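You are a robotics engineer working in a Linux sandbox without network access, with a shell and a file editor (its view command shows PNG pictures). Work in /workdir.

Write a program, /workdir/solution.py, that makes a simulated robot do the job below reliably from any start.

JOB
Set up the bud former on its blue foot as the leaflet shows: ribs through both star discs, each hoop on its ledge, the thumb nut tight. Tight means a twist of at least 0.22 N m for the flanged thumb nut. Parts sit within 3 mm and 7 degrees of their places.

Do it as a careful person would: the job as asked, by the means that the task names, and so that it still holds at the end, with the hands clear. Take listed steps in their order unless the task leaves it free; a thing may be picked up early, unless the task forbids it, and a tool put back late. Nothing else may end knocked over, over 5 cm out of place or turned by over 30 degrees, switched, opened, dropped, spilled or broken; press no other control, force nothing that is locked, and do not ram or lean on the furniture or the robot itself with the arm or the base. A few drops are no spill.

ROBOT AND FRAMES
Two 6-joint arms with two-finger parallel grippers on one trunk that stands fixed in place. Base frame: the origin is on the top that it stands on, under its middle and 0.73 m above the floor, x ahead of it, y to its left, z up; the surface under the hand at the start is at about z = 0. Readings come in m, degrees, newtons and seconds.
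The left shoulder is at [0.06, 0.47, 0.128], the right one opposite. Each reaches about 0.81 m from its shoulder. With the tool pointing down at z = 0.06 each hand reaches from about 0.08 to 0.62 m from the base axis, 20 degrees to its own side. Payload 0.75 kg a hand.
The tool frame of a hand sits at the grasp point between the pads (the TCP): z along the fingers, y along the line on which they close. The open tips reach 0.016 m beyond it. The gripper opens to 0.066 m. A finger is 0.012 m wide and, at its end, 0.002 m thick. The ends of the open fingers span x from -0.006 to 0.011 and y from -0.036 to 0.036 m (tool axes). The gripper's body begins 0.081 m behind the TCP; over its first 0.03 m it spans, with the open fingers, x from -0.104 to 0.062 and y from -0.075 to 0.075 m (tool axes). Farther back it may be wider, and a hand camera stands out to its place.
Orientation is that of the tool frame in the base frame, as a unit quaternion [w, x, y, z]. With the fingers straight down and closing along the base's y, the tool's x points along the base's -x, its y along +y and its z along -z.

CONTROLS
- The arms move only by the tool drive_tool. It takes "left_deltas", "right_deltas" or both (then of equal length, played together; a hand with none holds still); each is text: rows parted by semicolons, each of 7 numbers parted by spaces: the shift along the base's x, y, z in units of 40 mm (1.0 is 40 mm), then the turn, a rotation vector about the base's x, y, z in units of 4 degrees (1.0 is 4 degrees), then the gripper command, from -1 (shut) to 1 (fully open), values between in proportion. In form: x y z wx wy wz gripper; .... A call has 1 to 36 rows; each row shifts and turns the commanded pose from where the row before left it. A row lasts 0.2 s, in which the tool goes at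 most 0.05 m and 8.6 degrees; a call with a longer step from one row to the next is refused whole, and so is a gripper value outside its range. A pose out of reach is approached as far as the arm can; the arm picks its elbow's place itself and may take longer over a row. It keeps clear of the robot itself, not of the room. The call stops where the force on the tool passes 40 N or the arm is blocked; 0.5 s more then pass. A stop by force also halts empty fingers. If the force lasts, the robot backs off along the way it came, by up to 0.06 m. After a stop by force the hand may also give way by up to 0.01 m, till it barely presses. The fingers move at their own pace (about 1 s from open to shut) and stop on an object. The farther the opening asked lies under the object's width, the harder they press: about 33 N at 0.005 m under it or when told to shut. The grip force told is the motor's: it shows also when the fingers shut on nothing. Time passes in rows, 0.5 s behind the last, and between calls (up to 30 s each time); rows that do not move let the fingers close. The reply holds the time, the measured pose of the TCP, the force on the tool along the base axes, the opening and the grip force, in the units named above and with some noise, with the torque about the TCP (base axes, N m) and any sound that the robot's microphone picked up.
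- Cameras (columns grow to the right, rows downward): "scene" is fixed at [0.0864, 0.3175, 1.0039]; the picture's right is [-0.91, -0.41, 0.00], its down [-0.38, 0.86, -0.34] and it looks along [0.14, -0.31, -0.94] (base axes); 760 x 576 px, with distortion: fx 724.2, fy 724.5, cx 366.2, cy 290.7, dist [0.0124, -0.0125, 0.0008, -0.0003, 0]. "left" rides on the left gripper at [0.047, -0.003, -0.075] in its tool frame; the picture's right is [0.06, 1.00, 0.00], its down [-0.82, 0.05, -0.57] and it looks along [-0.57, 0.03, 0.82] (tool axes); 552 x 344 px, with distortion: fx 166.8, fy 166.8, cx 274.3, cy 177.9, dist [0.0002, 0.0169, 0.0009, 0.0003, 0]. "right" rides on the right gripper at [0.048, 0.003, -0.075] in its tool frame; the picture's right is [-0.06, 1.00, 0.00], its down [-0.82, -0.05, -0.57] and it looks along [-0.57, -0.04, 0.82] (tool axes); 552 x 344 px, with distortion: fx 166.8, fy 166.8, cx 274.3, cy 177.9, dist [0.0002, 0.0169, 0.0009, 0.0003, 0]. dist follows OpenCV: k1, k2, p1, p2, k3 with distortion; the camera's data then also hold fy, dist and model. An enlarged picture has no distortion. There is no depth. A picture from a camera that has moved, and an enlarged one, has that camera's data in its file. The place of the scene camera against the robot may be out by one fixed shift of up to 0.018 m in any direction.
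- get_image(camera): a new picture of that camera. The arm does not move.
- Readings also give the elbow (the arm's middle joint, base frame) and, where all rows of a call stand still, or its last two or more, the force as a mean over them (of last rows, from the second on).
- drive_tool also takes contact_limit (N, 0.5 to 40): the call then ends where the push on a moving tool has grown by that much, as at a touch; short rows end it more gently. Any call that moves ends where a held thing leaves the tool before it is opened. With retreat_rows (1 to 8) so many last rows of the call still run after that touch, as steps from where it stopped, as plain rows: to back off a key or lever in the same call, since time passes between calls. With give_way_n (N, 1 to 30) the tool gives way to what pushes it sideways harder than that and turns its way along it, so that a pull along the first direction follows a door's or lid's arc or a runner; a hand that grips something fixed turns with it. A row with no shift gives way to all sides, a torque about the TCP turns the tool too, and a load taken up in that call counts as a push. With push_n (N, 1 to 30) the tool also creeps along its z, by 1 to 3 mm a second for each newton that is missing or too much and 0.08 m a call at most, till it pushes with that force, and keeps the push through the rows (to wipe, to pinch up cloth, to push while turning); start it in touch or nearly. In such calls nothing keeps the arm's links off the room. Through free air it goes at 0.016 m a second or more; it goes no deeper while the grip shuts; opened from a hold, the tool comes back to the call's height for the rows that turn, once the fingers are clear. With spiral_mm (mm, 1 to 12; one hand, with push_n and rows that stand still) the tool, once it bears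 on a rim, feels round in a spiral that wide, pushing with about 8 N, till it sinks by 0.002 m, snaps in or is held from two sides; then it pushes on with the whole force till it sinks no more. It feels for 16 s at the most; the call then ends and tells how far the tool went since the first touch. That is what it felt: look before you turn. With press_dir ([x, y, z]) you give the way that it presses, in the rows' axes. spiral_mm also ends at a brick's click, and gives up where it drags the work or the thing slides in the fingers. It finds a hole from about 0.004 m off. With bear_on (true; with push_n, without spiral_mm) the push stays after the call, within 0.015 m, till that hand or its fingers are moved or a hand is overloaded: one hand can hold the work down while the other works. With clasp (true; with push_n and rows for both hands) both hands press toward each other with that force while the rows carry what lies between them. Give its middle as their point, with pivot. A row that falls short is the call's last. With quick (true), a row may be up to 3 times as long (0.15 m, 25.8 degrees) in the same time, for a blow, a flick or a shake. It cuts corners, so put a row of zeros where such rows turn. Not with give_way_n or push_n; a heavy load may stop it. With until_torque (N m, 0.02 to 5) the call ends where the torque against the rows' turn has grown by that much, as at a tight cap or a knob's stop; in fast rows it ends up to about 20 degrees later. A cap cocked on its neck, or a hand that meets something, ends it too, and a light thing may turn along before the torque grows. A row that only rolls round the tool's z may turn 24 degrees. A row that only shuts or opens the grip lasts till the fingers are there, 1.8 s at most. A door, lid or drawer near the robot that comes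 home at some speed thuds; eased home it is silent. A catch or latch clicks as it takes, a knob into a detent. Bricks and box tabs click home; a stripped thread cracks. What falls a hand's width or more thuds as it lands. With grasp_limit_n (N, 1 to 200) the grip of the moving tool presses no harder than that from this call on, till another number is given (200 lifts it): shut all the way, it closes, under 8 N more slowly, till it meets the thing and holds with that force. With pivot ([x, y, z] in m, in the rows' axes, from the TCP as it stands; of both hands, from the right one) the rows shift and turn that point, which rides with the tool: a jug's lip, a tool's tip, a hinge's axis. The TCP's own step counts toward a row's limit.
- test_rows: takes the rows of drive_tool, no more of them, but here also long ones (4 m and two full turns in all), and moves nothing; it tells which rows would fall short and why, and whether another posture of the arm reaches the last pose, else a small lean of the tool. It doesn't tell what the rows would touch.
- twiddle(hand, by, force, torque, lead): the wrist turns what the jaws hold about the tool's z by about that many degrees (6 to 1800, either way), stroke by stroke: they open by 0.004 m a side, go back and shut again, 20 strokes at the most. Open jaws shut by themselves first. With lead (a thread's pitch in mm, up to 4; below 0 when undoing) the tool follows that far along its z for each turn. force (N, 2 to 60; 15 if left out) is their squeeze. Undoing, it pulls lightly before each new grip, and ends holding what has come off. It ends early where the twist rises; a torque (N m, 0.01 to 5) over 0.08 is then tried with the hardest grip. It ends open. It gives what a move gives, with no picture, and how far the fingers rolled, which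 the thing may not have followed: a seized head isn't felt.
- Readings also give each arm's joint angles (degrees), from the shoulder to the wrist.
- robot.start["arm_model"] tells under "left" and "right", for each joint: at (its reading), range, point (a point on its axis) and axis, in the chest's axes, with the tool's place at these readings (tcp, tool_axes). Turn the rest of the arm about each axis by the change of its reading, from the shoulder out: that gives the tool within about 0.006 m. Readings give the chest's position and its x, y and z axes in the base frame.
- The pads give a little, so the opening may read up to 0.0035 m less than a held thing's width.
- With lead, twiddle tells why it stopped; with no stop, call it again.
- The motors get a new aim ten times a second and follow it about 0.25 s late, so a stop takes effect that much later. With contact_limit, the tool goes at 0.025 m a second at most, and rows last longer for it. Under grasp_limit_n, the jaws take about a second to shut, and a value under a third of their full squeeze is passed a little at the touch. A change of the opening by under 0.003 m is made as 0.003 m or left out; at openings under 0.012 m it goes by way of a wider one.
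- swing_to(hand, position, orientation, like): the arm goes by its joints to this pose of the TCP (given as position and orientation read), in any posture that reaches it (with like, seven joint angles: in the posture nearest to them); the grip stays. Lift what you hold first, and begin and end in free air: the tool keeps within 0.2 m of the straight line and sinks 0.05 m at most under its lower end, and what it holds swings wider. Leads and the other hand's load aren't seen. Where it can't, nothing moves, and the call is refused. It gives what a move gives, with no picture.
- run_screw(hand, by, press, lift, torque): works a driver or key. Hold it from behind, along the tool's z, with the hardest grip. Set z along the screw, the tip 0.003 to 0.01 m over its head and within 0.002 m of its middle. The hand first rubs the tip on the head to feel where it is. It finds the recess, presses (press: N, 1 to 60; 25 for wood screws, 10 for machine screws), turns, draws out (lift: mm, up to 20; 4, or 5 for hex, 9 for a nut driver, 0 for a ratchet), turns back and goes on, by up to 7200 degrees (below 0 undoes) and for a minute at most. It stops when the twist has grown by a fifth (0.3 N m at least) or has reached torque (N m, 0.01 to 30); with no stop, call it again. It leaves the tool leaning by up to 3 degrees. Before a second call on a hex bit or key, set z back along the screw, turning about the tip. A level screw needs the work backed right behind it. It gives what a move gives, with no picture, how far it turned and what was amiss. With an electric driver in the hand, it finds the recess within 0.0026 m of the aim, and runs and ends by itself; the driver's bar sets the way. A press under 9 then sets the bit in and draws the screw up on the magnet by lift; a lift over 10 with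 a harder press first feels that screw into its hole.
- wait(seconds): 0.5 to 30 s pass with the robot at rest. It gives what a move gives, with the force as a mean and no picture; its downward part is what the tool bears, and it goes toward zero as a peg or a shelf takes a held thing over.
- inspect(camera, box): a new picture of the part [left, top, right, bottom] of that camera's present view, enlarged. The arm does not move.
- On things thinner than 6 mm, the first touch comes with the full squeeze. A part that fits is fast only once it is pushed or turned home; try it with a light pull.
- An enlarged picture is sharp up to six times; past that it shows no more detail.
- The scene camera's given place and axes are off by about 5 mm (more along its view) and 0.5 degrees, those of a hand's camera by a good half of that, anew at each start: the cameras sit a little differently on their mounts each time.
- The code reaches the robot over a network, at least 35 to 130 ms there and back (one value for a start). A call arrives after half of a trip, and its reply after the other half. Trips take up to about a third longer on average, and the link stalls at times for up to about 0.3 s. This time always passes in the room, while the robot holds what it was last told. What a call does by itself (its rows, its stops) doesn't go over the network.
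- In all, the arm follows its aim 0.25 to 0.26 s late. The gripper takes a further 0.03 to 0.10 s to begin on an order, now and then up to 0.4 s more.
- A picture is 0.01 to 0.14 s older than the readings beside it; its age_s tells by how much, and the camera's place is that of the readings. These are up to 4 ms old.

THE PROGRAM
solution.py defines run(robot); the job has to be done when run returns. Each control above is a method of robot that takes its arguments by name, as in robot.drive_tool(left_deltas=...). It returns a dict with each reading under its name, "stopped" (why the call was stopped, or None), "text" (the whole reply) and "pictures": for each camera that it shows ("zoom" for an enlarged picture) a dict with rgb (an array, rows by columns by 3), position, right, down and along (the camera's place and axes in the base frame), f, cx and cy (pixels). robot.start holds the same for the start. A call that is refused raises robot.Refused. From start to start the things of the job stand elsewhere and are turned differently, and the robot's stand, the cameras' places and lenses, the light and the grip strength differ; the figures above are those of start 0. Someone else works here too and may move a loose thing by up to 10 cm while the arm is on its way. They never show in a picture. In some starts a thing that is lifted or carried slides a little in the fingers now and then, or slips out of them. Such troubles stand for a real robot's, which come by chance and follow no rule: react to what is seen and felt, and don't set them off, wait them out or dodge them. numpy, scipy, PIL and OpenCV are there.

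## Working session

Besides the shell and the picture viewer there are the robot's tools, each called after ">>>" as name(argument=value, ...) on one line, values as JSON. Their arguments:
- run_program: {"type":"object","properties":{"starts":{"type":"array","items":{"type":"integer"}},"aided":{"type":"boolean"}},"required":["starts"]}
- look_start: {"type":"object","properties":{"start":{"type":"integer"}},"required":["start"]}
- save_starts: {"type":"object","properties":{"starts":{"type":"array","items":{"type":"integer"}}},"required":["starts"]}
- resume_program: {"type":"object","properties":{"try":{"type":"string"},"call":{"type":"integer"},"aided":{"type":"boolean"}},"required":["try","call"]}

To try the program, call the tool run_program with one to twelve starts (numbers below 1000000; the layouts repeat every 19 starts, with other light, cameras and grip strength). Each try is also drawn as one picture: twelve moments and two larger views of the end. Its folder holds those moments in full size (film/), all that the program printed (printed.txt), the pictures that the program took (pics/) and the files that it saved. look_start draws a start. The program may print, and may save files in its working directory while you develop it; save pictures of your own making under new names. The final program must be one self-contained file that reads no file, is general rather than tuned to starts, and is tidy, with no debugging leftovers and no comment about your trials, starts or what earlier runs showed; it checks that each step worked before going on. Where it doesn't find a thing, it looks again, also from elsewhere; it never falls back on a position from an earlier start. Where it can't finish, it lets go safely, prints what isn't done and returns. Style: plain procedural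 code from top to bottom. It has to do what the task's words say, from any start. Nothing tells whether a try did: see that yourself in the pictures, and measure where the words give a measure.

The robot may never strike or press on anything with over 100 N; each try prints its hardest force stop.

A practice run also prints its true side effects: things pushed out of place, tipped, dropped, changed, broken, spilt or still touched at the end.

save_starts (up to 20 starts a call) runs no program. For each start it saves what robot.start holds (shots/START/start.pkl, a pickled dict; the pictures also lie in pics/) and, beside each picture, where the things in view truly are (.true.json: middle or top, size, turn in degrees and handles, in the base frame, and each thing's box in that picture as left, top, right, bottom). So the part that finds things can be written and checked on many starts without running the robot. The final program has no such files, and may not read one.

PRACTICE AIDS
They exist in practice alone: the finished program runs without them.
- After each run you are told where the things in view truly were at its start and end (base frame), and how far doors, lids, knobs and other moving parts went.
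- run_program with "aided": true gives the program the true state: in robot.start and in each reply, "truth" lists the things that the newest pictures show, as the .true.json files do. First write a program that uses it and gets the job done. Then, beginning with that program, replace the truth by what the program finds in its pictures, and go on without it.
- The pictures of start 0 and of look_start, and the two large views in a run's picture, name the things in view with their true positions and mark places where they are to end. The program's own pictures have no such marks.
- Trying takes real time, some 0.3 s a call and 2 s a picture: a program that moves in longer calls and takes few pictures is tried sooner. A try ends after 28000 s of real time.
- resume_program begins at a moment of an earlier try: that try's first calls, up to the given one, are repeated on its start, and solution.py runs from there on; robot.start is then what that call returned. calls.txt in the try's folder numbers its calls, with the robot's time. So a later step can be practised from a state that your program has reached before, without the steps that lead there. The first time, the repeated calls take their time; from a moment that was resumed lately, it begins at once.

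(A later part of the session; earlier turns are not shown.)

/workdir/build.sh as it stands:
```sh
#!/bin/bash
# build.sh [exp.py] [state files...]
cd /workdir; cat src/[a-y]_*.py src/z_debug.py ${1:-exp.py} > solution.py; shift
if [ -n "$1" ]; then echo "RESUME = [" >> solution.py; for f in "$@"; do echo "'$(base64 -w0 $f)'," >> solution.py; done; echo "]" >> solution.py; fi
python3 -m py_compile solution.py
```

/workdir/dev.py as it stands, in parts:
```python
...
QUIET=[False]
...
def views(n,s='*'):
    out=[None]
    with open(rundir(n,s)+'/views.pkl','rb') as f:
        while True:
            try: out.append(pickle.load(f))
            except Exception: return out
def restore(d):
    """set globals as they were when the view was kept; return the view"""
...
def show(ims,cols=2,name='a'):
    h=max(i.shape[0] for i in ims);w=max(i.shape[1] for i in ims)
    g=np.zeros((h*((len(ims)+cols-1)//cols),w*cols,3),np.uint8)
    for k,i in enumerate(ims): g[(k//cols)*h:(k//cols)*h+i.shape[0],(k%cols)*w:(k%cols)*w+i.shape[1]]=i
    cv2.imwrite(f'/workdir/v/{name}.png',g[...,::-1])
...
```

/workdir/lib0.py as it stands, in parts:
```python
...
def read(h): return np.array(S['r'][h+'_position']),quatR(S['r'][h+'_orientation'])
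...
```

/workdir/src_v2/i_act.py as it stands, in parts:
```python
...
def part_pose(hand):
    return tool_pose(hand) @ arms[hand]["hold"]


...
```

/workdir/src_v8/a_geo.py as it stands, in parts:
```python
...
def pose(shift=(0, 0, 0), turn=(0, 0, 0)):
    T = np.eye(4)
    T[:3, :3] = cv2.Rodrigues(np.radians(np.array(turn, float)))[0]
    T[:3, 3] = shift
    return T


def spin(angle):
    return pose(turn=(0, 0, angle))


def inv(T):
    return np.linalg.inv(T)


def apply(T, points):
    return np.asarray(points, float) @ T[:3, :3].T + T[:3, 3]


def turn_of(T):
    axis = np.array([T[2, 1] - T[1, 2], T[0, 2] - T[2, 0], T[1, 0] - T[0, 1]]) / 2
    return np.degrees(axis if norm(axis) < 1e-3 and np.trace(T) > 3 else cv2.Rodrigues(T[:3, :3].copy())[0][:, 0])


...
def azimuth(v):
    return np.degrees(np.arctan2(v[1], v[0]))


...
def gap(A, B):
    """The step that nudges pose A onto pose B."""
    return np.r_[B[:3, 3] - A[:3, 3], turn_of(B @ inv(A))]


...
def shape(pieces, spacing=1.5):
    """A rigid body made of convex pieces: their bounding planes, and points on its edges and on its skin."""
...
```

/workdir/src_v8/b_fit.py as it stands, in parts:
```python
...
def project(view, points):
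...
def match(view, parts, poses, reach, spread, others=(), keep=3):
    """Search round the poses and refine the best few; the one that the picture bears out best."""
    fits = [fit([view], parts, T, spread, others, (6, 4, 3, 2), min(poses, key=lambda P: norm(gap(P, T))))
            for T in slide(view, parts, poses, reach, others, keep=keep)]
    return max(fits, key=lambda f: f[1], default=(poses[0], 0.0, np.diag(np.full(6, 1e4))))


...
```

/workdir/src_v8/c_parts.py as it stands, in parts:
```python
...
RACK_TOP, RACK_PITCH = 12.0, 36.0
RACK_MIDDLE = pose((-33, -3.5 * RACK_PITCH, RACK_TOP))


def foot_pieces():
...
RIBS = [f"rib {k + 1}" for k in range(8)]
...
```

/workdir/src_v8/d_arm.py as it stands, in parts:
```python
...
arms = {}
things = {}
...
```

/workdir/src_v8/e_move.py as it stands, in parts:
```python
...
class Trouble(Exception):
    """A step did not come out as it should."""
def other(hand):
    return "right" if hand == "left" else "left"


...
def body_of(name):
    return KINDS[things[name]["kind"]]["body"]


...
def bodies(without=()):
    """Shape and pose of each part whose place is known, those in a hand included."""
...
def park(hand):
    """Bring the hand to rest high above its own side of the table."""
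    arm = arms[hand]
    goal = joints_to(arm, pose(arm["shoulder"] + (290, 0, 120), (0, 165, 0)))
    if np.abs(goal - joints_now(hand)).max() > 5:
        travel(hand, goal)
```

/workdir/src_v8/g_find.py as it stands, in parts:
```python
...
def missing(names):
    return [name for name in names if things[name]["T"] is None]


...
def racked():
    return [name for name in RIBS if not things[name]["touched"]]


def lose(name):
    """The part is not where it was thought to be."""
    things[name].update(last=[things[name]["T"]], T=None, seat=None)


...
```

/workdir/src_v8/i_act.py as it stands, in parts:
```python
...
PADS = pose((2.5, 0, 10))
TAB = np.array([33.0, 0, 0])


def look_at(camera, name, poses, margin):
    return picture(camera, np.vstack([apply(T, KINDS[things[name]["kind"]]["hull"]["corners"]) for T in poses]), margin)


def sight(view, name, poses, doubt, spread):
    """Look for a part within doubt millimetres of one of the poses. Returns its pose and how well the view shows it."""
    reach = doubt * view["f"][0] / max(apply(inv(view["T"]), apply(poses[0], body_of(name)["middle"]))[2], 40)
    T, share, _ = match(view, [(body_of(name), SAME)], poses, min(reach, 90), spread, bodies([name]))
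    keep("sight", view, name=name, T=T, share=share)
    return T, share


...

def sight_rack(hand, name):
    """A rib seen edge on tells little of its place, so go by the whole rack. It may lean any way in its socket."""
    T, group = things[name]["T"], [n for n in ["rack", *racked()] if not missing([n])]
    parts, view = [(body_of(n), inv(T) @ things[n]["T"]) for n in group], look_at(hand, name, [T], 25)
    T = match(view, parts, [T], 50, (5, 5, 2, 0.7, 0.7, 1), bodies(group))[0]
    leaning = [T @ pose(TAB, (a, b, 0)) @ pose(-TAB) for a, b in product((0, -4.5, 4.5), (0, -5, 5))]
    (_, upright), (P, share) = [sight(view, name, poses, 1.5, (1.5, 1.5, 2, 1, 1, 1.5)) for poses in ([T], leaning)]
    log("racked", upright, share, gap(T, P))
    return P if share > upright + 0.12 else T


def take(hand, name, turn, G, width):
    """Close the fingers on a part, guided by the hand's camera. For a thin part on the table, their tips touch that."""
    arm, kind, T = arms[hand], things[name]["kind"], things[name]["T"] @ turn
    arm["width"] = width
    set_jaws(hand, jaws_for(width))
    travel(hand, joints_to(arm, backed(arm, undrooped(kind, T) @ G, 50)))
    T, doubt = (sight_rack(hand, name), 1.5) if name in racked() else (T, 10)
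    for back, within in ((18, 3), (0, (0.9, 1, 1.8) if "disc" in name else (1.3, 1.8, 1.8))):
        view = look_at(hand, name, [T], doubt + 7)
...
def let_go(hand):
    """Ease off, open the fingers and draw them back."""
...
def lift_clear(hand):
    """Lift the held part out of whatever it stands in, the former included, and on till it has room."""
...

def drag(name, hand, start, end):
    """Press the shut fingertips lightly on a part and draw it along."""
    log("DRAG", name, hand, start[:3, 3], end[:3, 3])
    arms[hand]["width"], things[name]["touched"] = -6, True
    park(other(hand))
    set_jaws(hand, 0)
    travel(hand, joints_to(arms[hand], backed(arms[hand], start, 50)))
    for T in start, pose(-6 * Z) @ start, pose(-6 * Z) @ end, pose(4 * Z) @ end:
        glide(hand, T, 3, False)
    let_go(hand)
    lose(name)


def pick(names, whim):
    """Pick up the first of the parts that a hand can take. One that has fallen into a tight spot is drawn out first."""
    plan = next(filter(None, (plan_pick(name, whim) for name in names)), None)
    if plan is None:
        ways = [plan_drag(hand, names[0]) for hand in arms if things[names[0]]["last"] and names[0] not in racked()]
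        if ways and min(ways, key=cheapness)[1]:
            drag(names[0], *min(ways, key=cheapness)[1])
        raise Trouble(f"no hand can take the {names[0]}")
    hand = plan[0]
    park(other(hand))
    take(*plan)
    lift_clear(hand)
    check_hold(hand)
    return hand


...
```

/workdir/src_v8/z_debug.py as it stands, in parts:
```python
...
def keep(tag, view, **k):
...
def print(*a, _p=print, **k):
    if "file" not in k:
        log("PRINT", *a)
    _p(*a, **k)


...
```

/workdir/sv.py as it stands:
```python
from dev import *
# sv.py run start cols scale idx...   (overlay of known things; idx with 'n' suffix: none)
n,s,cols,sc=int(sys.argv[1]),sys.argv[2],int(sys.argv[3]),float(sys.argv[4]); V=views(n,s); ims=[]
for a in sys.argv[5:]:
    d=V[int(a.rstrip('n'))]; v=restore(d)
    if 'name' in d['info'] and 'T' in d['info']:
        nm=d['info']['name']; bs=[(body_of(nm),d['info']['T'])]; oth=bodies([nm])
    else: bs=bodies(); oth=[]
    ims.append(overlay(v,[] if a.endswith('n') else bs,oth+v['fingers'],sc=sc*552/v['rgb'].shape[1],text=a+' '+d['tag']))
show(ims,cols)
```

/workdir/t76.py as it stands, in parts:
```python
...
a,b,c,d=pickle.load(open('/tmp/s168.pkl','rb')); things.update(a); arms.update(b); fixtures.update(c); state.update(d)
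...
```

```bash
cd /workdir && cat exp_drop.py | head -70; for s in 171 160 157 163 167; do echo == $s; grep -E "PRINT|FORCED|PLAN|DRAG|HANDOVER" runs/033_start$s/log.txt | grep -v "PLAN rib" | cut -c1-130 | sed -E 's/ +/ /g' | tail -22; done
```

```text
_log, TROUBLES = log, [0]


def log(*a):
    _log(*a)
    if a[0] == "PRINT" and "Mishap" in a[1]:
        TROUBLES[0] += 1
        keep("mishap", picture("scene", [things["foot"]["T"][:3, 3] + 80 * Z], 250))
    if a[0] == "PLACE" and "hoop" in a[1]:
        keep("lifted", picture("scene", [things[a[1]]["T"][:3, 3]], 160))
    if a[0] in ("PLAN", "HANDOVER", "TROUBLE", "refoot") and (TROUBLES[0] > 8 or state["readings"]["clock"] > 2400):
        raise RuntimeError("limit")


TABLE = [([0.3098, 0.2822, 0.3409, 0.29, -0.0078, 0.2159], {'wide disc': (0.5, 'drag'), 'large hoop': (0.5, '')}), ([0.3, 0.2919, 0.3459, 0.3512, -0.0463, 0.216], {'narrow disc': (0.8, ''), 'middle hoop': (0.6, '')}), ([0.4219, 0.3293, 0.2184, 0.2777, -0.0839, 0.2579], {'rib 3': (0.5, ''), 'small hoop': (0.5, '')}), ([0.3459, 0.2358, 0.2582, 0.3404, -0.0992, 0.218], {'long sleeve': (0.6, ''), 'large hoop': ('lay', '')}), ([0.3618, 0.2104, 0.2185, 0.3421, -0.091, 0.2167], {'nut': (0.6, ''), 'small hoop': ('lay', ''), 'large hoop': (0.65, 'drag')}), ([0.3459, 0.2358, 0.2419, 0.2894, -0.0199, 0.2161], {'rib 2': (1.0, ''), 'middle hoop': (1.0, '')}), ([0.2829, 0.2139, 0.3188, 0.3465, -0.0731, 0.2163], {'narrow disc': (0.4, '')}), ([0.3946, 0.3032, 0.2194, 0.2869, -0.0434, 0.2497], {'middle hoop': ('lay', '')})]
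DROPS, NOPLAN = {}, set()
_su, _travel, _carry, _plan_pick = start_up, travel, carry, plan_pick
import sys


def start_up(robot):
    here = np.r_[robot.start["left_position"], robot.start["right_position"]]
    DROPS.update(min(TABLE, key=lambda t: norm(here - t[0]))[1])
    _su(robot)
    log("DROPS", DROPS)


def slip(hand):
    name = arms[hand]["load"]
    if DROPS.pop(name)[1]:
        NOPLAN.add(name)
    log("FORCED", name, part_pose(hand)[:3, 3])
    set_jaws(hand, min(arms[hand]["width"] + 25, 66))
    play(hand, [np.zeros(6)] * 3)
    set_jaws(hand, 0)
    forget_aim(hand)
    raise Trouble("forced drop")


def travel(hand, goal):
    name = arms[hand]["load"]
    if name in DROPS and DROPS[name][0] != "lay" and sys._getframe(1).f_code.co_name == "set_part":
        path = spaced(arms[hand], route(hand, goal), 15)
        follow(hand, path[:max(2, int(len(path) * DROPS[name][0]))])
        slip(hand)
    _travel(hand, goal)


def carry(hand, poses, pace):
    _carry(hand, poses, pace)
    name = arms[hand]["load"]
    if name in DROPS and DROPS[name][0] == "lay" and sys._getframe(1).f_code.co_name == "lay_hoop":
        slip(hand)


def plan_pick(name, whim):
    if name in NOPLAN:
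        NOPLAN.remove(name)
        return None
    return _plan_pick(name, whim)


def tighten():
    pass
== 171
 372.1 486 PLAN narrow disc 0.82 ('left', np.float64(58.04930054324241), 20, array([ 7.34, -17.73, 12.63]))
1040.8 1642 PLAN large hoop 1.64 ('right', 4, 24, array([ 2.5 , 72.55, 6.85]))
1106.6 1772 PLAN middle hoop 2.48 ('right', 4, 24, array([ 2.5 , 59.55, 6.85]))
1155.7 1828 FORCED middle hoop [349.53 -23.24 181.36]
1165.2 1841 PRINT Mishap: the middle hoop is not in its place
1182.9 1939 PLAN middle hoop inf None
1182.9 1942 PRINT Mishap: no hand can take the middle hoop
1215.8 2034 PLAN middle hoop inf None
1215.8 2037 PRINT Mishap: no hand can take the middle hoop
1247.4 2114 PLAN middle hoop inf None
1247.4 2116 PRINT Mishap: no hand can take the middle hoop
1279.0 2210 PLAN middle hoop inf None
1279.0 2213 PRINT Mishap: no hand can take the middle hoop
1310.6 2294 PLAN middle hoop inf None
1310.6 2297 PRINT Mishap: no hand can take the middle hoop
1342.2 2379 PLAN middle hoop inf None
1342.2 2381 PRINT Mishap: no hand can take the middle hoop
1373.8 2458 PLAN middle hoop inf None
1373.8 2461 PRINT Mishap: no hand can take the middle hoop
1405.4 2536 PLAN middle hoop inf None
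1405.4 2539 PRINT Mishap: no hand can take the middle hoop
1441.7 2577 PRINT Not done: middle hoop, small hoop, nut
== 160
 875.6 1315 FORCED rib 3 [115.7 43.45 250.07]
 879.3 1320 PRINT Mishap: forced drop
 937.3 1393 HANDOVER rib 3 left [276.28 28.94 253.14]
1143.9 1730 PRINT Mishap: the rib 1 is not where it was
1295.8 1970 PLAN large hoop 1.78 ('right', 4, 24, array([-2.5 , 72.55, 6.85]))
1373.0 2105 PLAN middle hoop 2.59 ('right', 4, 24, array([ 2.5 , 59.55, 6.85]))
1430.4 2221 PLAN small hoop 4.34 ('right', 4, 24, array([-2.5 , 43.55, 6.85]))
1477.8 2283 FORCED small hoop [ 278.32 -109.04 234.98]
1481.5 2287 PRINT Mishap: forced drop
1504.2 2352 PLAN small hoop 5.95 ('right', 4, 33, array([ 2.5 , 44.58, 6.29]))
1582.2 2449 PRINT Mishap: the small hoop is not in its place
1601.1 2554 PLAN small hoop inf None
1601.1 2557 PRINT Mishap: no hand can take the small hoop
1634.7 2644 PLAN small hoop inf None
1634.7 2646 PRINT Mishap: no hand can take the small hoop
1666.4 2727 PLAN small hoop inf None
1666.4 2730 PRINT Mishap: no hand can take the small hoop
1698.2 2817 PLAN small hoop inf None
1698.2 2820 PRINT Mishap: no hand can take the small hoop
1730.0 2892 PLAN small hoop inf None
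1730.0 2894 PRINT Mishap: no hand can take the small hoop
1761.8 2918 PRINT find_foot(hand)
== 157
 155.1 257 PLAN short sleeve 2.35 ('right', 24, 60, array([-5.68, 0. , 31.17]))
 266.4 365 PLAN wide disc 3.46 ('left', np.float64(54.39370088025665), 30, array([ -0. , -43.39, 10.16]))
 312.8 409 FORCED wide disc [334.55 194.33 171.1 ]
 317.4 415 PRINT Mishap: forced drop
 351.2 461 DRAG wide disc left [348.36 189.23 29.29] [363.36 215.21 29.29]
 382.0 491 PRINT Mishap: no hand can take the wide disc
 408.0 525 PLAN wide disc 9.57 ('left', np.float64(54.39370088025665), 30, array([ -0. , -43.39, 16.66]))
 478.3 610 PLAN long sleeve 1.18 ('right', 24, 40, array([-3.23, 0. , 48.74]))
 549.4 699 PLAN narrow disc 0.83 ('left', np.float64(58.04930054324241), 20, array([ 7.34, -17.73, 12.63]))
1162.2 1755 PRINT Mishap: the rib 2 is not in its place
1320.4 2047 PLAN large hoop 1.95 ('right', 4, 24, array([-2.5 , 72.55, 6.85]))
1374.8 2109 FORCED large hoop [ 220.52 -129.1 246.18]
1378.4 2115 PRINT Mishap: forced drop
1572.2 2387 PRINT Mishap: the large hoop is nowhere to be seen
1777.1 2658 PRINT Mishap: the large hoop is nowhere to be seen
1979.5 2915 PRINT Mishap: the large hoop is nowhere to be seen
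2182.8 3140 PRINT Mishap: the large hoop is nowhere to be seen
2301.7 3292 PLAN large hoop 4.08 ('right', 4, 15, array([ 2.5 , 71.44, 7.24]))
2343.9 3319 PRINT Mishap: the large hoop is not where it was
2348.9 3326 PRINT find_foot(hand)
== 163
 511.9 654 DRAG long sleeve right [460.45 19.63 39.88] [460.45 -10.37 39.88]
 558.7 694 PRINT Mishap: no hand can take the long sleeve
 584.9 738 PLAN long sleeve inf None
 584.9 742 DRAG long sleeve right [462.18 18.86 37.09] [462.18 -71.14 37.09]
 639.6 782 PRINT Mishap: no hand can take the long sleeve
 665.9 823 PLAN long sleeve inf None
 665.9 827 DRAG long sleeve right [458.32 25.73 39.86] [458.32 -4.27 39.86]
 715.3 871 PRINT Mishap: no hand can take the long sleeve
 742.0 920 PLAN long sleeve inf None
 742.0 925 DRAG long sleeve right [461.11 21.34 41.74] [461.11 -8.66 41.74]
 795.1 970 PRINT Mishap: no hand can take the long sleeve
 821.4 1004 PLAN long sleeve 5.13 ('right', 24, 90, array([-8. , 0. , 43.5]))
 845.8 1027 PRINT Mishap: the long sleeve is not where it was
 872.0 1061 PLAN long sleeve 6.05 ('right', 24, 90, array([-8. , 0. , 43.5]))
 895.8 1082 PRINT Mishap: the long sleeve is not where it was
 980.4 1193 PLAN long sleeve inf None
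 980.4 1199 DRAG long sleeve right [461.56 13.81 40.19] [461.56 -76.19 40.19]
1030.5 1240 PRINT Mishap: no hand can take the long sleeve
1056.5 1288 PLAN long sleeve inf None
1056.5 1293 DRAG long sleeve right [465.2 12.43 39.99] [465.2 -77.57 39.99]
1111.5 1336 PRINT Mishap: no hand can take the long sleeve
1118.1 1342 PRINT Not done: long sleeve, narrow disc, rib, rib, rib, rib, rib, rib, rib, rib, large hoop, middle hoop, small hoop,
== 167
 152.8 269 PLAN short sleeve 1.98 ('right', 24, 60, array([-5.68, 0. , 31.17]))
 244.0 357 PLAN wide disc 3.29 ('left', np.float64(54.39370088025665), 30, array([ -0. , -43.39, 10.16]))
 312.9 433 PLAN long sleeve 0.92 ('left', 24, 30, array([ 6.17, 0. , 46.68]))
 377.2 518 PLAN narrow disc 0.88 ('left', np.float64(58.04930054324241), 20, array([ 7.34, -17.73, 12.63]))
 926.5 1392 FORCED rib 2 [297.51 -6.44 38.77]
 930.0 1396 PRINT Mishap: forced drop
1110.6 1669 PRINT Mishap: no hand can take the rib 2
1132.2 1697 PRINT Mishap: no hand can take the rib 2
1140.8 1713 PRINT Mishap: no hand can take the rib 2
1149.1 1728 PRINT Mishap: no hand can take the rib 2
1157.4 1744 PRINT Mishap: no hand can take the rib 2
1166.1 1766 PRINT Mishap: no hand can take the rib 2
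1175.5 1790 PRINT Mishap: no hand can take the rib 2
1185.3 1807 PRINT Mishap: no hand can take the rib 2
1194.4 1817 PRINT find_foot(hand)
```

```bash
cd /workdir && sed -n 1,100p src/a_geo.py; cat exp.py; ls runs/033_start166/state*
```

```text
from itertools import product

import cv2
import numpy as np
from scipy.optimize import least_squares
from scipy.spatial import ConvexHull
from scipy.spatial.transform import Rotation

# Lengths are in millimetres and angles in degrees. A pose is a 4 x 4 matrix.

X, Y, Z = np.eye(3)
SAME = np.eye(4)


# ---------------------------------------------------------------- poses

def pose(shift=(0, 0, 0), turn=(0, 0, 0)):
    T = np.eye(4)
    T[:3, :3] = cv2.Rodrigues(np.radians(np.array(turn, float)))[0]
    T[:3, 3] = shift
    return T


def spin(angle):
    return pose(turn=(0, 0, angle))


def inv(T):
    return np.linalg.inv(T)


def apply(T, points):
    return np.asarray(points, float) @ T[:3, :3].T + T[:3, 3]


def turn_of(T):
    axis = np.array([T[2, 1] - T[1, 2], T[0, 2] - T[2, 0], T[1, 0] - T[0, 1]]) / 2
    return np.degrees(axis if norm(axis) < 1e-3 and np.trace(T) > 3 else cv2.Rodrigues(T[:3, :3].copy())[0][:, 0])


def dot(a, b):
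    return np.einsum("...i,...i->...", a, b)


def norm(v):
    return np.sqrt(dot(v, v))


def unit(v):
    return v / np.maximum(norm(v), 1e-9)[..., None]


def azimuth(v):
    return np.degrees(np.arctan2(v[1], v[0]))


def heading(angle):
    return np.array([np.cos(np.radians(angle)), np.sin(np.radians(angle)), 0.0])


def wrap(angle, period=360):
    return (angle + period / 2) % period - period / 2


def cheapness(option):
    return option[0]


def tilt_of(T):
    return np.degrees(np.arccos(np.clip(T[2, 2], -1, 1)))


def levelled(T):
    return pose((T[0, 3], T[1, 3], 0), (0, 0, azimuth(T[:3, 0])))


def nudged(T, step):
    """T shifted by step[:3] and turned about its own origin by step[3:], in the outer frame's axes."""
    N = pose(turn=step[3:]) @ T
    N[:3, 3] = T[:3, 3] + step[:3]
    return N


def gap(A, B):
    """The step that nudges pose A onto pose B."""
    return np.r_[B[:3, 3] - A[:3, 3], turn_of(B @ inv(A))]


# ---------------------------------------------------------------- shapes

def prism(outline, z0, z1):
    return np.array([[x, y, z] for z in (z0, z1) for x, y in outline], float)


def block(x0, x1, y0, y1, z0, z1):
    return prism([(x0, y0), (x1, y0), (x1, y1), (x0, y1)], z0, z1)


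def circle(radius, sides=48, start=0):
    return [radius * heading(start + 360 * k / sides)[:2] for k in range(sides)]


_log, TROUBLES = log, [0]


def log(*a):
    _log(*a)
    if a[0] == "PRINT" and "Mishap" in a[1]:
        TROUBLES[0] += 1
        keep("mishap", picture("scene", [things["foot"]["T"][:3, 3] + 80 * Z], 250))
    if a[0] == "PLACE" and "hoop" in a[1]:
        keep("lifted", picture("scene", [things[a[1]]["T"][:3, 3]], 160))
    if a[0] in ("PLAN", "HANDOVER", "TROUBLE", "refoot") and (TROUBLES[0] > 6 or state["readings"]["clock"] > 2300):
        raise RuntimeError("limit")
runs/033_start166/state_102.pkl
runs/033_start166/state_133.pkl
runs/033_start166/state_161.pkl
runs/033_start166/state_194.pkl
runs/033_start166/state_72.pkl
```

```bash
cd /workdir && grep -E -B2 -A2 " racked " runs/033_start169/log.txt | grep -v -- "^--" | cut -c1-110 | sed -E 's/ +/ /g' | tail -35; grep " rack \[" runs/033_start169/log.txt | cut -c1-110
```

```text
1393.6 1814 pic 233 sight 0.93 rib 5
1393.6 1814 pic 234 sight 0.93 rib 5
1393.6 1814 racked 0.93 0.93 [-0.56 1.25 2.03 -0.01 -0.44 -0.16]
1393.6 1815 pic 235 sight 0.94 rib 5
1393.6 1815 see rib 5 0.94 [ 0.4 3.48 2.96 0.13 0.28 -0.22]
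1522.9 2038 pic 261 sight 0.47 rib 4
1522.9 2038 pic 262 sight 0.83 rib 4
1522.9 2038 racked 0.47 0.83 [ 2.09 1.04 3.15 7. -0.33 0.18]
1522.9 2039 pic 263 sight 0.76 rib 4
1522.9 2039 see rib 4 0.76 [ 2.81 1.95 4.67 7.11 0.23 -0.2 ]
1587.1 2116 pic 270 sight 0.4 rib 3
1587.1 2116 pic 271 sight 0.83 rib 3
1587.1 2116 racked 0.4 0.83 [ 1.36 1.44 -1.18 4.18 -3.56 -0.45]
1587.1 2117 pic 272 sight 0.81 rib 3
1587.1 2117 see rib 3 0.81 [ 5.23 2.51 -3.03 4.05 -3.28 -1.03]
1685.9 2292 pic 292 sight 0.95 rib 4
1685.9 2293 pic 293 sight 0.95 rib 4
1685.9 2293 racked 0.95 0.95 [ 0.36 -0.98 0.23 0.17 0.24 0.14]
1685.9 2293 pic 294 sight 0.89 rib 4
1685.9 2293 see rib 4 0.89 [ 3.09 1.5 1.19 -0.56 -0.56 -0.3 ]
1819.5 2495 pic 320 sight 0.41 rib 2
1819.5 2495 pic 321 sight 0.52 rib 2
1819.5 2495 racked 0.41 0.52 [ 0.24 0.36 1.07 -3.91 3.35 -0.37]
1819.5 2496 pic 322 sight 0.28 rib 2
1819.5 2496 see rib 2 0.28 [-10.15 -16.8 -1.04 0.47 -0.16 -1.23]
1882.3 2581 pic 328 sight 0.98 rib 2
1882.3 2581 pic 329 sight 0.98 rib 2
1882.3 2581 racked 0.98 0.98 [-0.09 -0.01 1. 0.11 -0.75 -0.06]
1882.3 2582 pic 330 sight 0.97 rib 2
1882.3 2582 see rib 2 0.97 [ 0.25 0.79 0.86 -0.12 -1.15 0.11]
2022.8 2840 pic 355 sight 0.41 rib 1
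2022.8 2840 pic 356 sight 0.41 rib 1
2022.8 2840 racked 0.41 0.41 [-1.44 -1.53 -0.48 -0.51 0.77 -0.36]
2022.8 2842 pic 357 sight 0.32 rib 1
2022.8 2842 see rib 1 0.32 [20.36 14.98 1.52 -0.51 0.92 0.09]
 153.5  165 rack [0.2  0.22 0.8  0.78 0.8  0.71 0.77 0.71 0.78 0.74 0.22 0.44]
 701.5  920 rack [0.25 0.26 0.29 0.3  0.36 0.31 0.34 0.35 0.38 0.28 0.26 0.28]
 779.6 1007 rack [0.18 0.23 0.25 0.27 0.34 0.37 0.35 0.34 0.4  0.33 0.24 0.2 ]
 869.5 1113 rack [0.32 0.22 0.22 0.27 0.24 0.27 0.24 0.18 0.28 0.23 0.13 0.21]
 946.1 1198 rack [0.17 0.25 0.31 0.36 0.32 0.38 0.4  0.37 0.31 0.33 0.22 0.23]
1084.2 1375 rack [0.25 0.39 0.3  0.29 0.43 0.43 0.44 0.64 0.42 0.38 0.26 0.24]
1293.9 1672 rack [0.24 0.29 0.31 0.29 0.39 0.41 0.41 0.73 0.28 0.34 0.26 0.26]
```

```bash
cd /workdir && python3 - <<'EOF'
import re
p='src/i_act.py'; s=open(p).read()
old=s[s.index('def sight_rack(hand, name):'):s.index('def take(hand')]
new='''def rack_parts(name):
    """The names of the rack and the ribs in it, and their shapes and poses in the frame of this rib's socket."""
    group = [n for n in ["rack", *racked()] if not missing([n])]
    return group, [(body_of(n), inv(socket(name)) @ things[n]["T"]) for n in group]


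def sight_rack(hand, name):
    """A rib seen edge on tells little of its place, so go by the whole rack."""
    view, (group, parts) = look_at(hand, name, [things[name]["T"]], 25), rack_parts(name)
    T = match(view, parts, [socket(name)], 50, (5, 5, 2, 0.7, 0.7, 1), bodies(group))[0]
    (_, upright), (P, share) = [sight(view, name, poses, 1.5, (1.5, 1.5, 2, 1, 1, 1.5)) for poses in ([T], leanings(T))]
    log("racked", upright, share, gap(T, P))
    return P if share > upright + 0.12 else T


'''
s=s.replace(old,new)
s=s.replace('''TAB = np.array([33.0, 0, 0])\n''','')
s=s.replace('''def drag(name, hand''','''def unrack(hand):
    """Draw the held rib upright out of the rack. It may jam in its socket and lift the rack, till a wiggle frees it."""
    name, T = arms[hand]["load"], part_pose(hand)
    S, (group, parts) = pose(apply(T, TAB)) @ spin(azimuth(T[:3, 0])) @ pose(-TAB), rack_parts(name)
    for wiggle in (0, 1.5, 2.5, 3.5):
        carry(hand, [S @ pose((wiggle * (-1) ** z, wiggle * (-1) ** z, z)) for z in range(3, 16, 3)] + [S @ pose(19 * Z)], 3)
        view, hung = look_at(hand, name, [S], 25), [part_pose(hand) @ pose(TAB, a * X) @ pose(-TAB) for a in (-3, 0, 3)]
        fits = [match(view, parts, poses, 10, (2, 2, 2, 0.7, 0.7, 0.7), bodies(group)) for poses in ([S], hung)]
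        rise = apply(inv(S) @ max(fits, key=lambda f: f[1])[0], TAB)[2]
        log("unrack", wiggle, rise, fits[0][1], fits[1][1], apply(inv(S) @ part_pose(hand), TAB) - TAB, [round(apply(inv(S) @ f[0], TAB)[2], 1) for f in fits])
        keep("unrack", view, name="rack", T=max(fits, key=lambda f: f[1])[0] @ parts[0][1])
        if rise < 6 or fits[1][1] < fits[0][1] + 0.1:
            return carry(hand, [S @ pose(32 * Z)], 4)
        carry(hand, [S], 3)
    things[name]["touched"] = False
    let_go(hand)
    raise Trouble(f"the {name} sticks in the rack")


def drag(name, hand''')
s=s.replace('''    hand = plan[0]
    park(other(hand))
    take(*plan)
    lift_clear(hand)
''','''    hand, lift = plan[0], unrack if plan[1] in racked() else lift_clear
    park(other(hand))
    take(*plan)
    lift(hand)
''')
open(p,'w').write(s)
p='src/c_parts.py'; s=open(p).read()
s=s.replace('''RACK_MIDDLE = pose((-33, -3.5 * RACK_PITCH, RACK_TOP))
''','''RACK_MIDDLE = pose((-33, -3.5 * RACK_PITCH, RACK_TOP))
TAB = np.array([33.0, 0, 0])
''')
open(p,'w').write(s)
p='src/g_find.py'; s=open(p).read()
s=s.replace('''def lose(name):''','''def socket(name):
    """The pose of a rib that stands upright in its place in the rack."""
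    return things["rack"]["T"] @ pose(RIBS.index(name) * RACK_PITCH * Y)


def leanings(T):
    """A rib may lean any way in its socket."""
    return [T @ pose(TAB, (a, b, 0)) @ pose(-TAB) for a, b in product((0, -5, 5), (0, -5, 5))]


def lose(name):''')
open(p,'w').write(s)
EOF
cat > exp_jam.py <<'EOF'


_log, _carry, COUNT = log, carry, [0, 0]
import sys


def log(*a):
    _log(*a)
    if a[0] == "SET":
        COUNT[0] += 1
    if a[0] == "PLAN" and COUNT[0] >= 5 or a[0] == "refoot":
        raise RuntimeError("limit")


def carry(hand, poses, pace):
    f = sys._getframe(1)
    if f.f_code.co_name == "unrack" and len(poses) > 2 and f.f_locals["wiggle"] == 0:
        d = [(-1, -1), (1, 1), (-1, 1), (0, 0), (1, -1)][COUNT[0] % 5]
        poses = [P @ pose((d[0] * 0.6 * (k + 1), d[1] * 0.6 * (k + 1), 0)) for k, P in enumerate(poses)]
    _carry(hand, poses, pace)
EOF
./build.sh exp_jam.py runs/033_start166/state_194.pkl runs/033_start169/state_221.pkl
```

```text
(no output)
```

>>> resume_program(try="033_start166", call=194)

```text
start 166: the program ran to its end; ended at 561 s after 54 calls; force stops 0; side effects: none; picture: runs/034_start166/film.png
truly, at the start (base frame, m): plywood rib middle [0.173, 0.102, 0.082], turned -83.0 degrees; plywood rib middle [0.209, 0.107, 0.082], turned -83.0 degrees; plywood rib middle [0.245, 0.111, 0.082], turned -83.0 degrees; plywood rib middle [0.28, 0.115, 0.082], turned -83.0 degrees; plywood rib middle [0.316, 0.119, 0.082], turned -83.0 degrees; plywood rib middle [0.352, 0.123, 0.082], turned -83.0 degrees; plywood rib middle [0.388, 0.128, 0.082], turned -83.0 degrees; plywood rib middle [0.423, 0.132, 0.082], turned -83.0 degrees; short sleeve middle [0.155, 0.315, 0.018], turned -21.0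 degrees; wide star disc middle [0.209, 0.244, 0.028], turned -180.0 degrees; long sleeve middle [0.288, 0.323, 0.026], turned 62.0 degrees; narrow star disc middle [0.414, 0.245, 0.028], turned -180.0 degrees; large former hoop middle [0.264, -0.232, 0.03], turned -179.0 degrees; middle former hoop middle [0.422, -0.229, 0.03], turned -179.0 degrees; small former hoop middle [0.264, -0.232, 0.03], turned -179.0 degrees; flanged thumb nut middle [0.176, -0.052, 0.01], turned 175.0 degrees
truly, at the end (base frame, m): plywood rib middle [0.21, 0.126, 0.08], turned -82.0 degrees; plywood rib middle [0.245, 0.131, 0.08], turned -82.0 degrees; plywood rib middle [0.28, 0.137, 0.08], turned -82.0 degrees; plywood rib middle [0.316, 0.142, 0.08], turned -82.0 degrees; plywood rib middle [0.351, 0.147, 0.08], turned -82.0 degrees; plywood rib middle [0.388, 0.152, 0.08], turned -82.0 degrees; plywood rib middle [0.424, 0.157, 0.08], turned -82.0 degrees; plywood rib middle [0.366, -0.03, 0.086], turned 1.0 degrees; short sleeve middle [0.32, -0.03, 0.034], turned -74.0 degrees; wide star disc middle [0.32, -0.03, 0.056], turned 0.0 degrees; long sleeve middle [0.32, -0.031, 0.086], turned -104.0 degrees; narrow star disc middle [0.32, -0.031, 0.116], turned -179.0 degrees; large former hoop middle [0.264, -0.232, 0.03], turned -179.0 degrees; middle former hoop middle [0.422, -0.229, 0.03], turned -179.0 degrees; small former hoop middle [0.264, -0.232, 0.03], turned -179.0 degrees; flanged thumb nut middle [0.176, -0.052, 0.01], turned 175.0 degrees
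Mishap: the rib 7 is not where it was
    find_foot(hand)
    ~~~~~~~~~^^^^^^
  File "solution.py", line 1169, in find_foot
    log("refoot", share, gap(F, T))
    ~~~^^^^^^^^^^^^^^^^^^^^^^^^^^^^
  File "solution.py", line 2145, in log
    raise RuntimeError("limit")
RuntimeError: limit
```

```bash
cd /workdir; grep -v " pic " runs/034_start166/log.txt | cut -c1-170 | sed -E 's/ +/ /g' | grep -E "unrack|racked|see|shut|hold|PRINT|PLA" | head -30; grep " pic " runs/034_start166/log.txt | grep -E "unrack|rib 7"
```

```text
 448.6 510 PLAN rib 8 5.42 ('left', 6, 40, array([ 24.77, 0. , 133.74]))
 457.6 520 racked 0.98 0.98 [ 0.01 -0.37 -0.31 0.08 0.16 -0.44]
 457.6 521 see rib 8 0.98 [-1.17 0.04 0.69 0.3 0.69 -0.15]
 461.6 526 see rib 8 0.98 [ 0.38 -0.38 -0.05 0.21 -0.08 -0.31]
 469.3 534 shut 5.2 26.3 [ 0.15 0.95 0.77 0.23 -0.03 0.14] 129.09
 472.9 542 unrack 0 15.6 0.31 0.65 [-6.71 -5.31 14.6 ] [np.float64(-1.6), np.float64(15.6)]
 479.3 554 unrack 1.5 11.49 0.29 0.37 [-3.23 -4.02 11.42] [np.float64(-1.1), np.float64(11.5)]
 482.1 560 hold 0 0.96 [-0.12 -0.02 -0.42 0.19 1.35 -0.2 ] 5.2
 482.1 560 PLACE rib 8 left drop 0 0.71
 501.0 594 hold 0 0.9 [ 0.54 0.15 -0.26 -0.19 -0.55 -0.12] 5.2
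 509.0 611 hold 0 0.88 [ 0.03 0.04 -0.2 0.28 -0.46 -0.36] 5.2
 515.8 626 hold 0 0.86 [ 0.08 -0.14 0.27 0.78 -2.21 0.28] 5.2
 518.3 633 hold 0 0.86 [ 0.66 -0.28 -0.16 1.12 -0.22 1.16] 5.2
 521.7 642 hold 0 0.89 [-0.41 -0.13 -0.26 -0.08 0.05 0.63] 5.2
 530.2 667 PLAN rib 7 2.8 ('right', 6, 40, array([58.23, -0. , 75.74]))
 549.2 687 racked 0.34 0.47 [ 0.51 0.29 -0.03 -0.4 7.19 -1.72]
 549.2 688 see rib 7 0.46 [ 4.83 16.81 3.46 -1.02 8.24 -2.37]
 555.6 695 PRINT Mishap: the rib 7 is not where it was
 560.8 702 PRINT find_foot(hand)
 472.9  542 pic 5 unrack rack
 479.3  554 pic 6 unrack rack
 549.2  687 pic 24 sight 0.34 rib 7
 549.2  687 pic 25 sight 0.47 rib 7
 549.2  688 pic 26 sight 0.46 rib 7
```

```bash
cd /workdir && python3 sv.py 34 166 2 1.3 5 6 7 25
```

```text
(no output)
```

View /workdir/v/a.png

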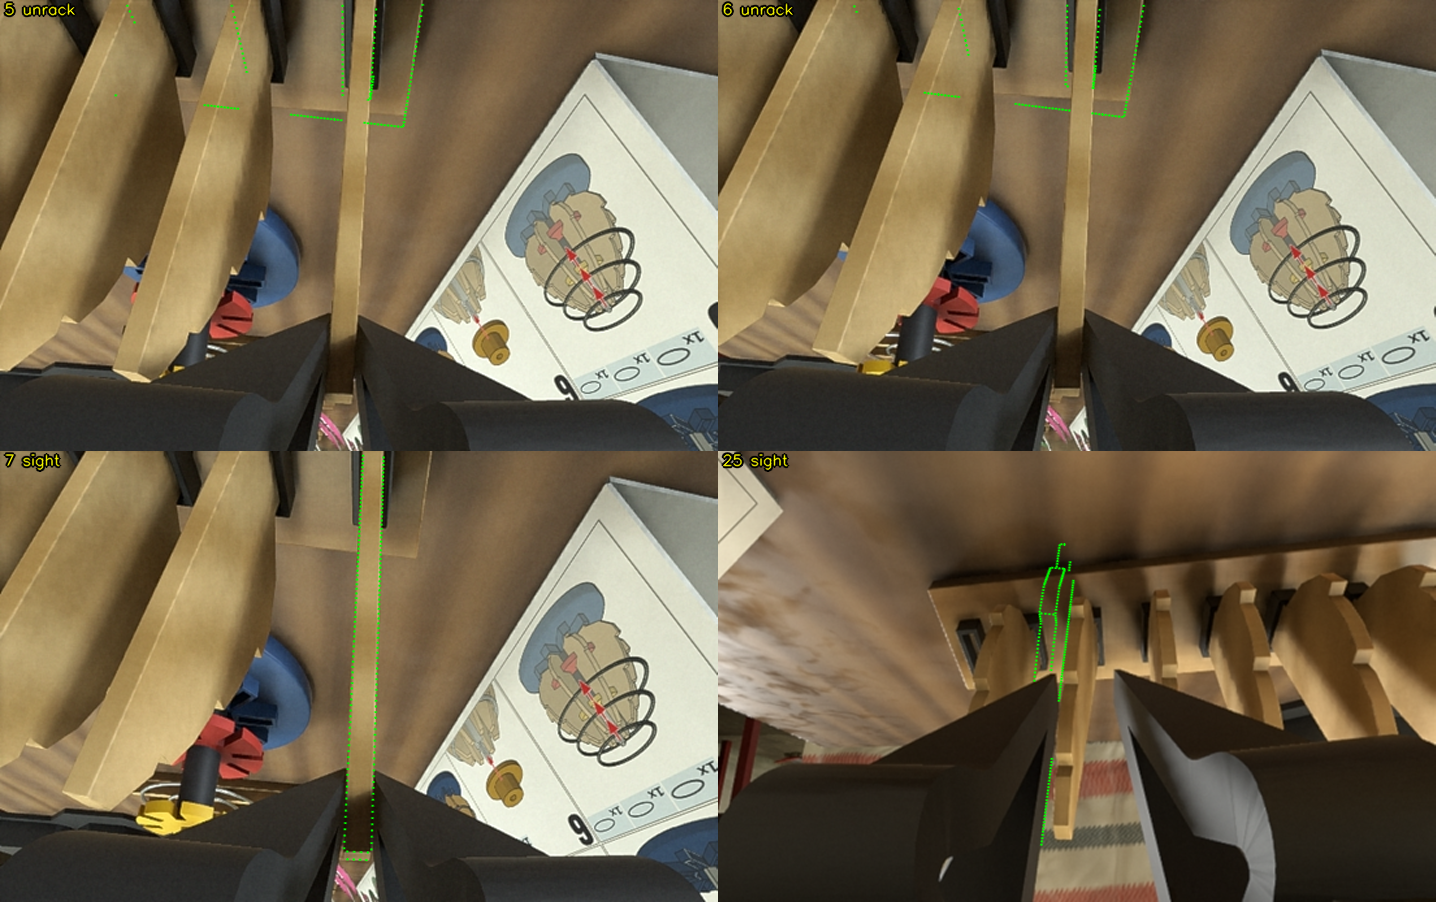

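```bash
cd /workdir && cat > t84.py <<'EOF'
from dev import *
def crop(n,s,i,k,half=45,sc=4):
    V=views(n,s); d=V[i]; v=restore(d)
    S=things['rack']['T']@pose((0,k*36,0)); u=project(v,apply(S,[(33,0,10)]))[0].astype(int)
    u=np.clip(u,half,np.array(v['rgb'].shape[1::-1])-half)
    im=v['rgb'][u[1]-half:u[1]+half,u[0]-half:u[0]+half]
    im=np.clip((im/255.)**0.55*255,0,255).astype(np.uint8)
    return cv2.resize(im,None,fx=sc,fy=sc,interpolation=cv2.INTER_CUBIC)
V=views(33,'158')
idx=[(i,d['info']['name']) for i,d in enumerate(V) if d and d['tag']=='sight' and d['info']['name'] in RIBS]
first={}
for i,n in idx: first.setdefault(n,i)
print(first)
ims=[crop(33,'158',first[n]+o,k,60,3) for n,o,k in (('rib 7',0,7),('rib 6',0,6),('rib 5',0,5),('rib 4',0,4),('rib 3',0,3),('rib 2',0,2),('rib 2',3,1),('rib 1',0,1))]
show(ims,4)
EOF
python3 t84.py
```

```text
{'rib 8': 72, 'rib 7': 95, 'rib 6': 118, 'rib 5': 142, 'rib 4': 163, 'rib 3': 184, 'rib 2': 205, 'rib 1': 226}
```

View /workdir/v/a.png

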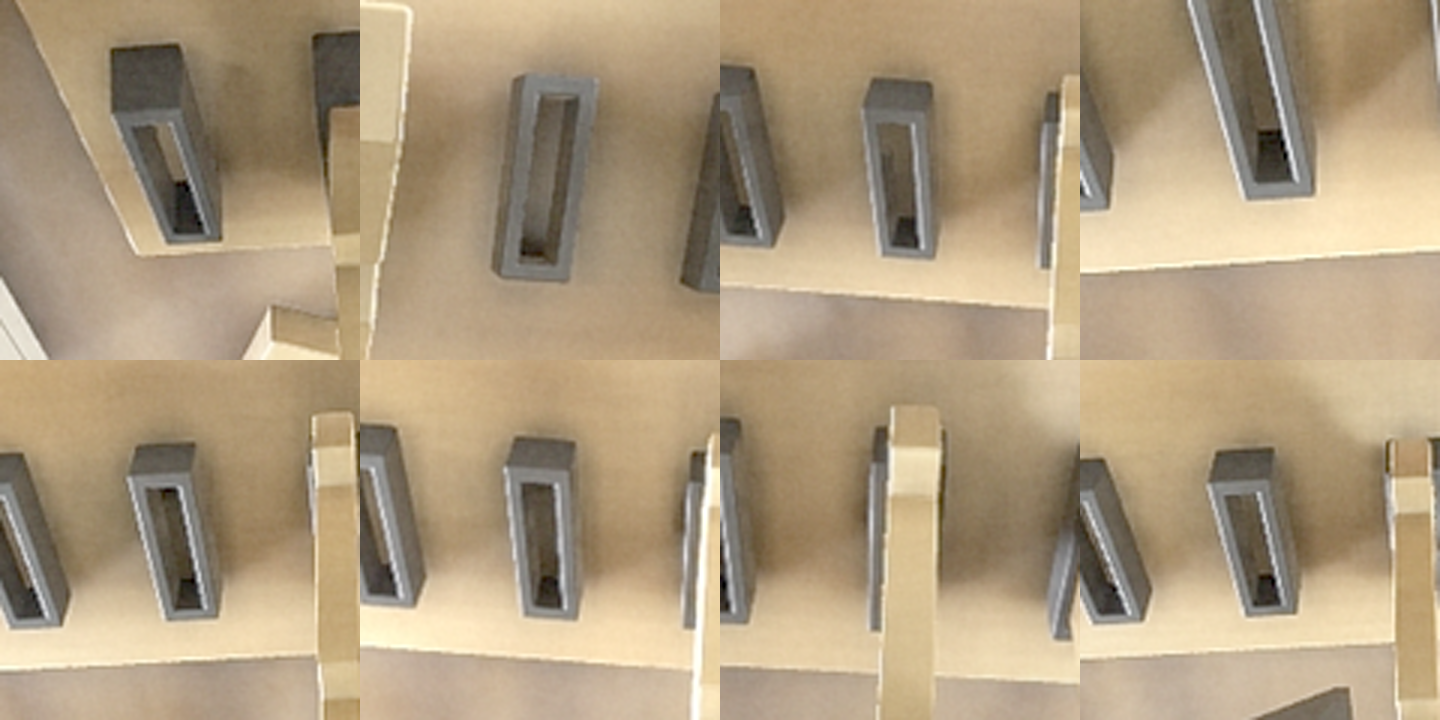

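```bash
cd /workdir && cat > t81.py <<'EOF'
from dev import *
QUIET[0]=True
def judge(v,nm,h,R0):
    S=pose(apply(R0,TAB))@spin(azimuth(R0[:3,0]))@pose(-TAB)
    parts=[(body_of('rack'),pose(-RIBS.index(nm)*36*Y))]
    hung=[part_pose(h)@pose(TAB,(a,b,0))@pose(-TAB) for a in (-6,-3,0,3,6) for b in (0,)]
    fits=[match(v,parts,poses,10,(2,2,2,1.5,1.5,0.7),bodies(['rack'])) for poses in ([S],hung)]
    return '%s:%.2f/%.2f(%.0f,%.0f)%s'%(nm[-1],fits[0][1],fits[1][1],*[apply(inv(S)@f[0],TAB)[2] for f in fits],'***' if fits[1][1]>fits[0][1] else '')
for arg in sys.argv[1:]:
    n,s=arg.split(':'); V=views(int(n),s); out=[]
    seen=set()
    for i,d in enumerate(V):
        if not d: continue
        h=[h for h in d['arms'] if d['arms'][h]['load'] in RIBS]
        if not h:
            if d['tag']=='sight': R0=d['info']['T']
            continue
        nm=d['arms'][h[0]]['load']
        if d['tag']=='unrack' or d['tag']=='sight' and nm not in seen:
            if d['tag']=='sight': seen.add(nm)
            v=restore(d)
            if things['rack']['T'] is None: continue
            out.append(judge(v,nm,h[0],R0))
    print(arg,' '.join(out),flush=True)
EOF
(python3 t81.py 34:166 33:166 33:169 33:157 33:158 33:160 > t81a.txt 2>&1 &) ; python3 t81.py 30:156 30:161 29:143 29:151 30:153; sleep 5; cat t81a.txt
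```

```text
30:156 8:0.86/0.40(1,33) 7:0.89/0.64(-1,32) 6:0.00/0.22(0,39)*** 5:0.80/0.29(-0,32) 4:0.90/0.26(-0,33) 3:0.85/0.36(-0,34) 2:0.79/0.36(-0,32) 1:0.81/0.51(-0,32)
30:161 8:0.00/0.54(0,31)*** 7:0.91/0.39(-1,28) 6:0.84/0.39(0,32) 5:0.88/0.31(-1,32) 4:0.81/0.51(-0,33) 3:0.86/0.44(-1,30) 2:0.89/0.52(-0,30) 1:0.85/0.45(-4,28)
29:143 8:0.80/0.26(-0,32) 7:0.79/0.35(-2,35) 6:0.88/0.68(-0,33) 5:0.82/0.54(-2,30) 4:0.67/0.32(-1,31) 3:0.73/0.27(-2,32) 2:0.00/0.06(0,34)*** 1:0.90/0.31(-4,31)
29:151 8:0.00/0.00(0,33) 6:0.87/0.53(-1,33) 7:0.64/0.32(-1,35) 5:0.00/0.07(0,31)*** 3:0.81/0.59(0,30) 2:0.66/0.34(-2,25) 1:0.58/0.39(-4,29)
30:153 8:0.76/0.29(-3,32) 7:0.84/0.31(-1,32) 6:0.87/0.58(-1,31) 5:0.86/0.45(-1,24) 4:0.84/0.44(-0,33) 3:0.81/0.28(0,31) 2:0.85/0.69(1,28) 1:0.74/0.31(-3,27)
34:166 8:0.69/0.60(3,15) 8:0.72/0.69(-1,8) 8:0.48/0.72(-1,22)***
33:166 8:0.50/0.84(5,26)***
33:169 8:0.00/0.81(0,25)*** 6:0.56/0.39(-2,33) 5:0.59/0.28(-3,33) 3:0.54/0.29(1,30) 4:0.48/0.32(-3,37) 2:0.42/0.40(-5,36)
33:157 8:0.00/0.32(0,33)*** 7:0.84/0.34(-2,29) 6:0.88/0.57(-2,31) 5:0.82/0.22(-2,30) 4:0.85/0.50(-1,32) 3:0.87/0.32(0,26) 2:0.83/0.42(1,33) 1:0.83/0.36(-1,27)
33:158 8:0.00/0.22(0,33)*** 7:0.82/0.34(-0,35) 6:0.93/0.58(-1,34) 5:0.76/0.26(0,37) 4:0.94/0.20(-1,32) 3:0.74/0.35(-0,25) 2:0.81/0.31(-0,31) 1:0.80/0.37(1,30)
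33:160 8:0.88/0.25(-0,32) 7:0.86/0.40(-2,33) 6:0.73/0.36(0,36) 5:0.78/0.23(0,34) 4:0.83/0.30(-1,32) 3:0.90/0.39(-2,32) 2:0.82/0.30(-1,29) 1:0.78/0.32(-2,30)
```

```bash
cd /workdir && cat > exp_jam.py <<'EOF'


def unrack(hand):
    name, T = arms[hand]["load"], part_pose(hand)
    S, (group, parts) = pose(apply(T, TAB)) @ spin(azimuth(T[:3, 0])) @ pose(-TAB), rack_parts(name)
    def at(x=0, y=0, z=0, a=0, b=0, c=0):
        return S @ pose(TAB + (x, y, z), (a, b, c)) @ pose(-TAB)
    def look(tag):
        view, hung = look_at(hand, name, [S], 25), [part_pose(hand) @ pose(TAB, a * X) @ pose(-TAB) for a in (0, 2)]
        fits = [match(view, parts, poses, 10, (3, 3, 3, 1, 1, 1.5), bodies(group)) for poses in ([S], hung)]
        P = max(fits, key=lambda f: f[1])[0]
        log("J", tag, "%.2f %.2f" % (fits[0][1], fits[1][1]), "rack", np.r_[apply(inv(S) @ P, TAB) - TAB, turn_of(inv(S) @ P)].round(1), "rib", np.r_[apply(inv(S) @ part_pose(hand), TAB) - TAB, turn_of(inv(S) @ part_pose(hand))].round(1))
        keep("unrack", view, name="rack", T=P @ parts[0][1])
    look("start")
    for tag, moves in (("y+4", [dict(y=4)]), ("c+-3", [dict(c=3), dict(c=-3)]), ("x+-3", [dict(x=3), dict(x=-3)]), ("a+-3", [dict(a=3), dict(a=-3)]), ("b+-3", [dict(b=3), dict(b=-3)])):
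        carry(hand, [at(z=12)], 3)
        look("up")
        for m in moves:
            carry(hand, [at(z=12, **m)], 2)
            look(str(m))
        carry(hand, [at(z=12), at(z=0)], 3)
    look("end")
    raise RuntimeError("limit")
EOF
./build.sh exp_jam.py runs/033_start166/state_194.pkl
```

```text
(no output)
```

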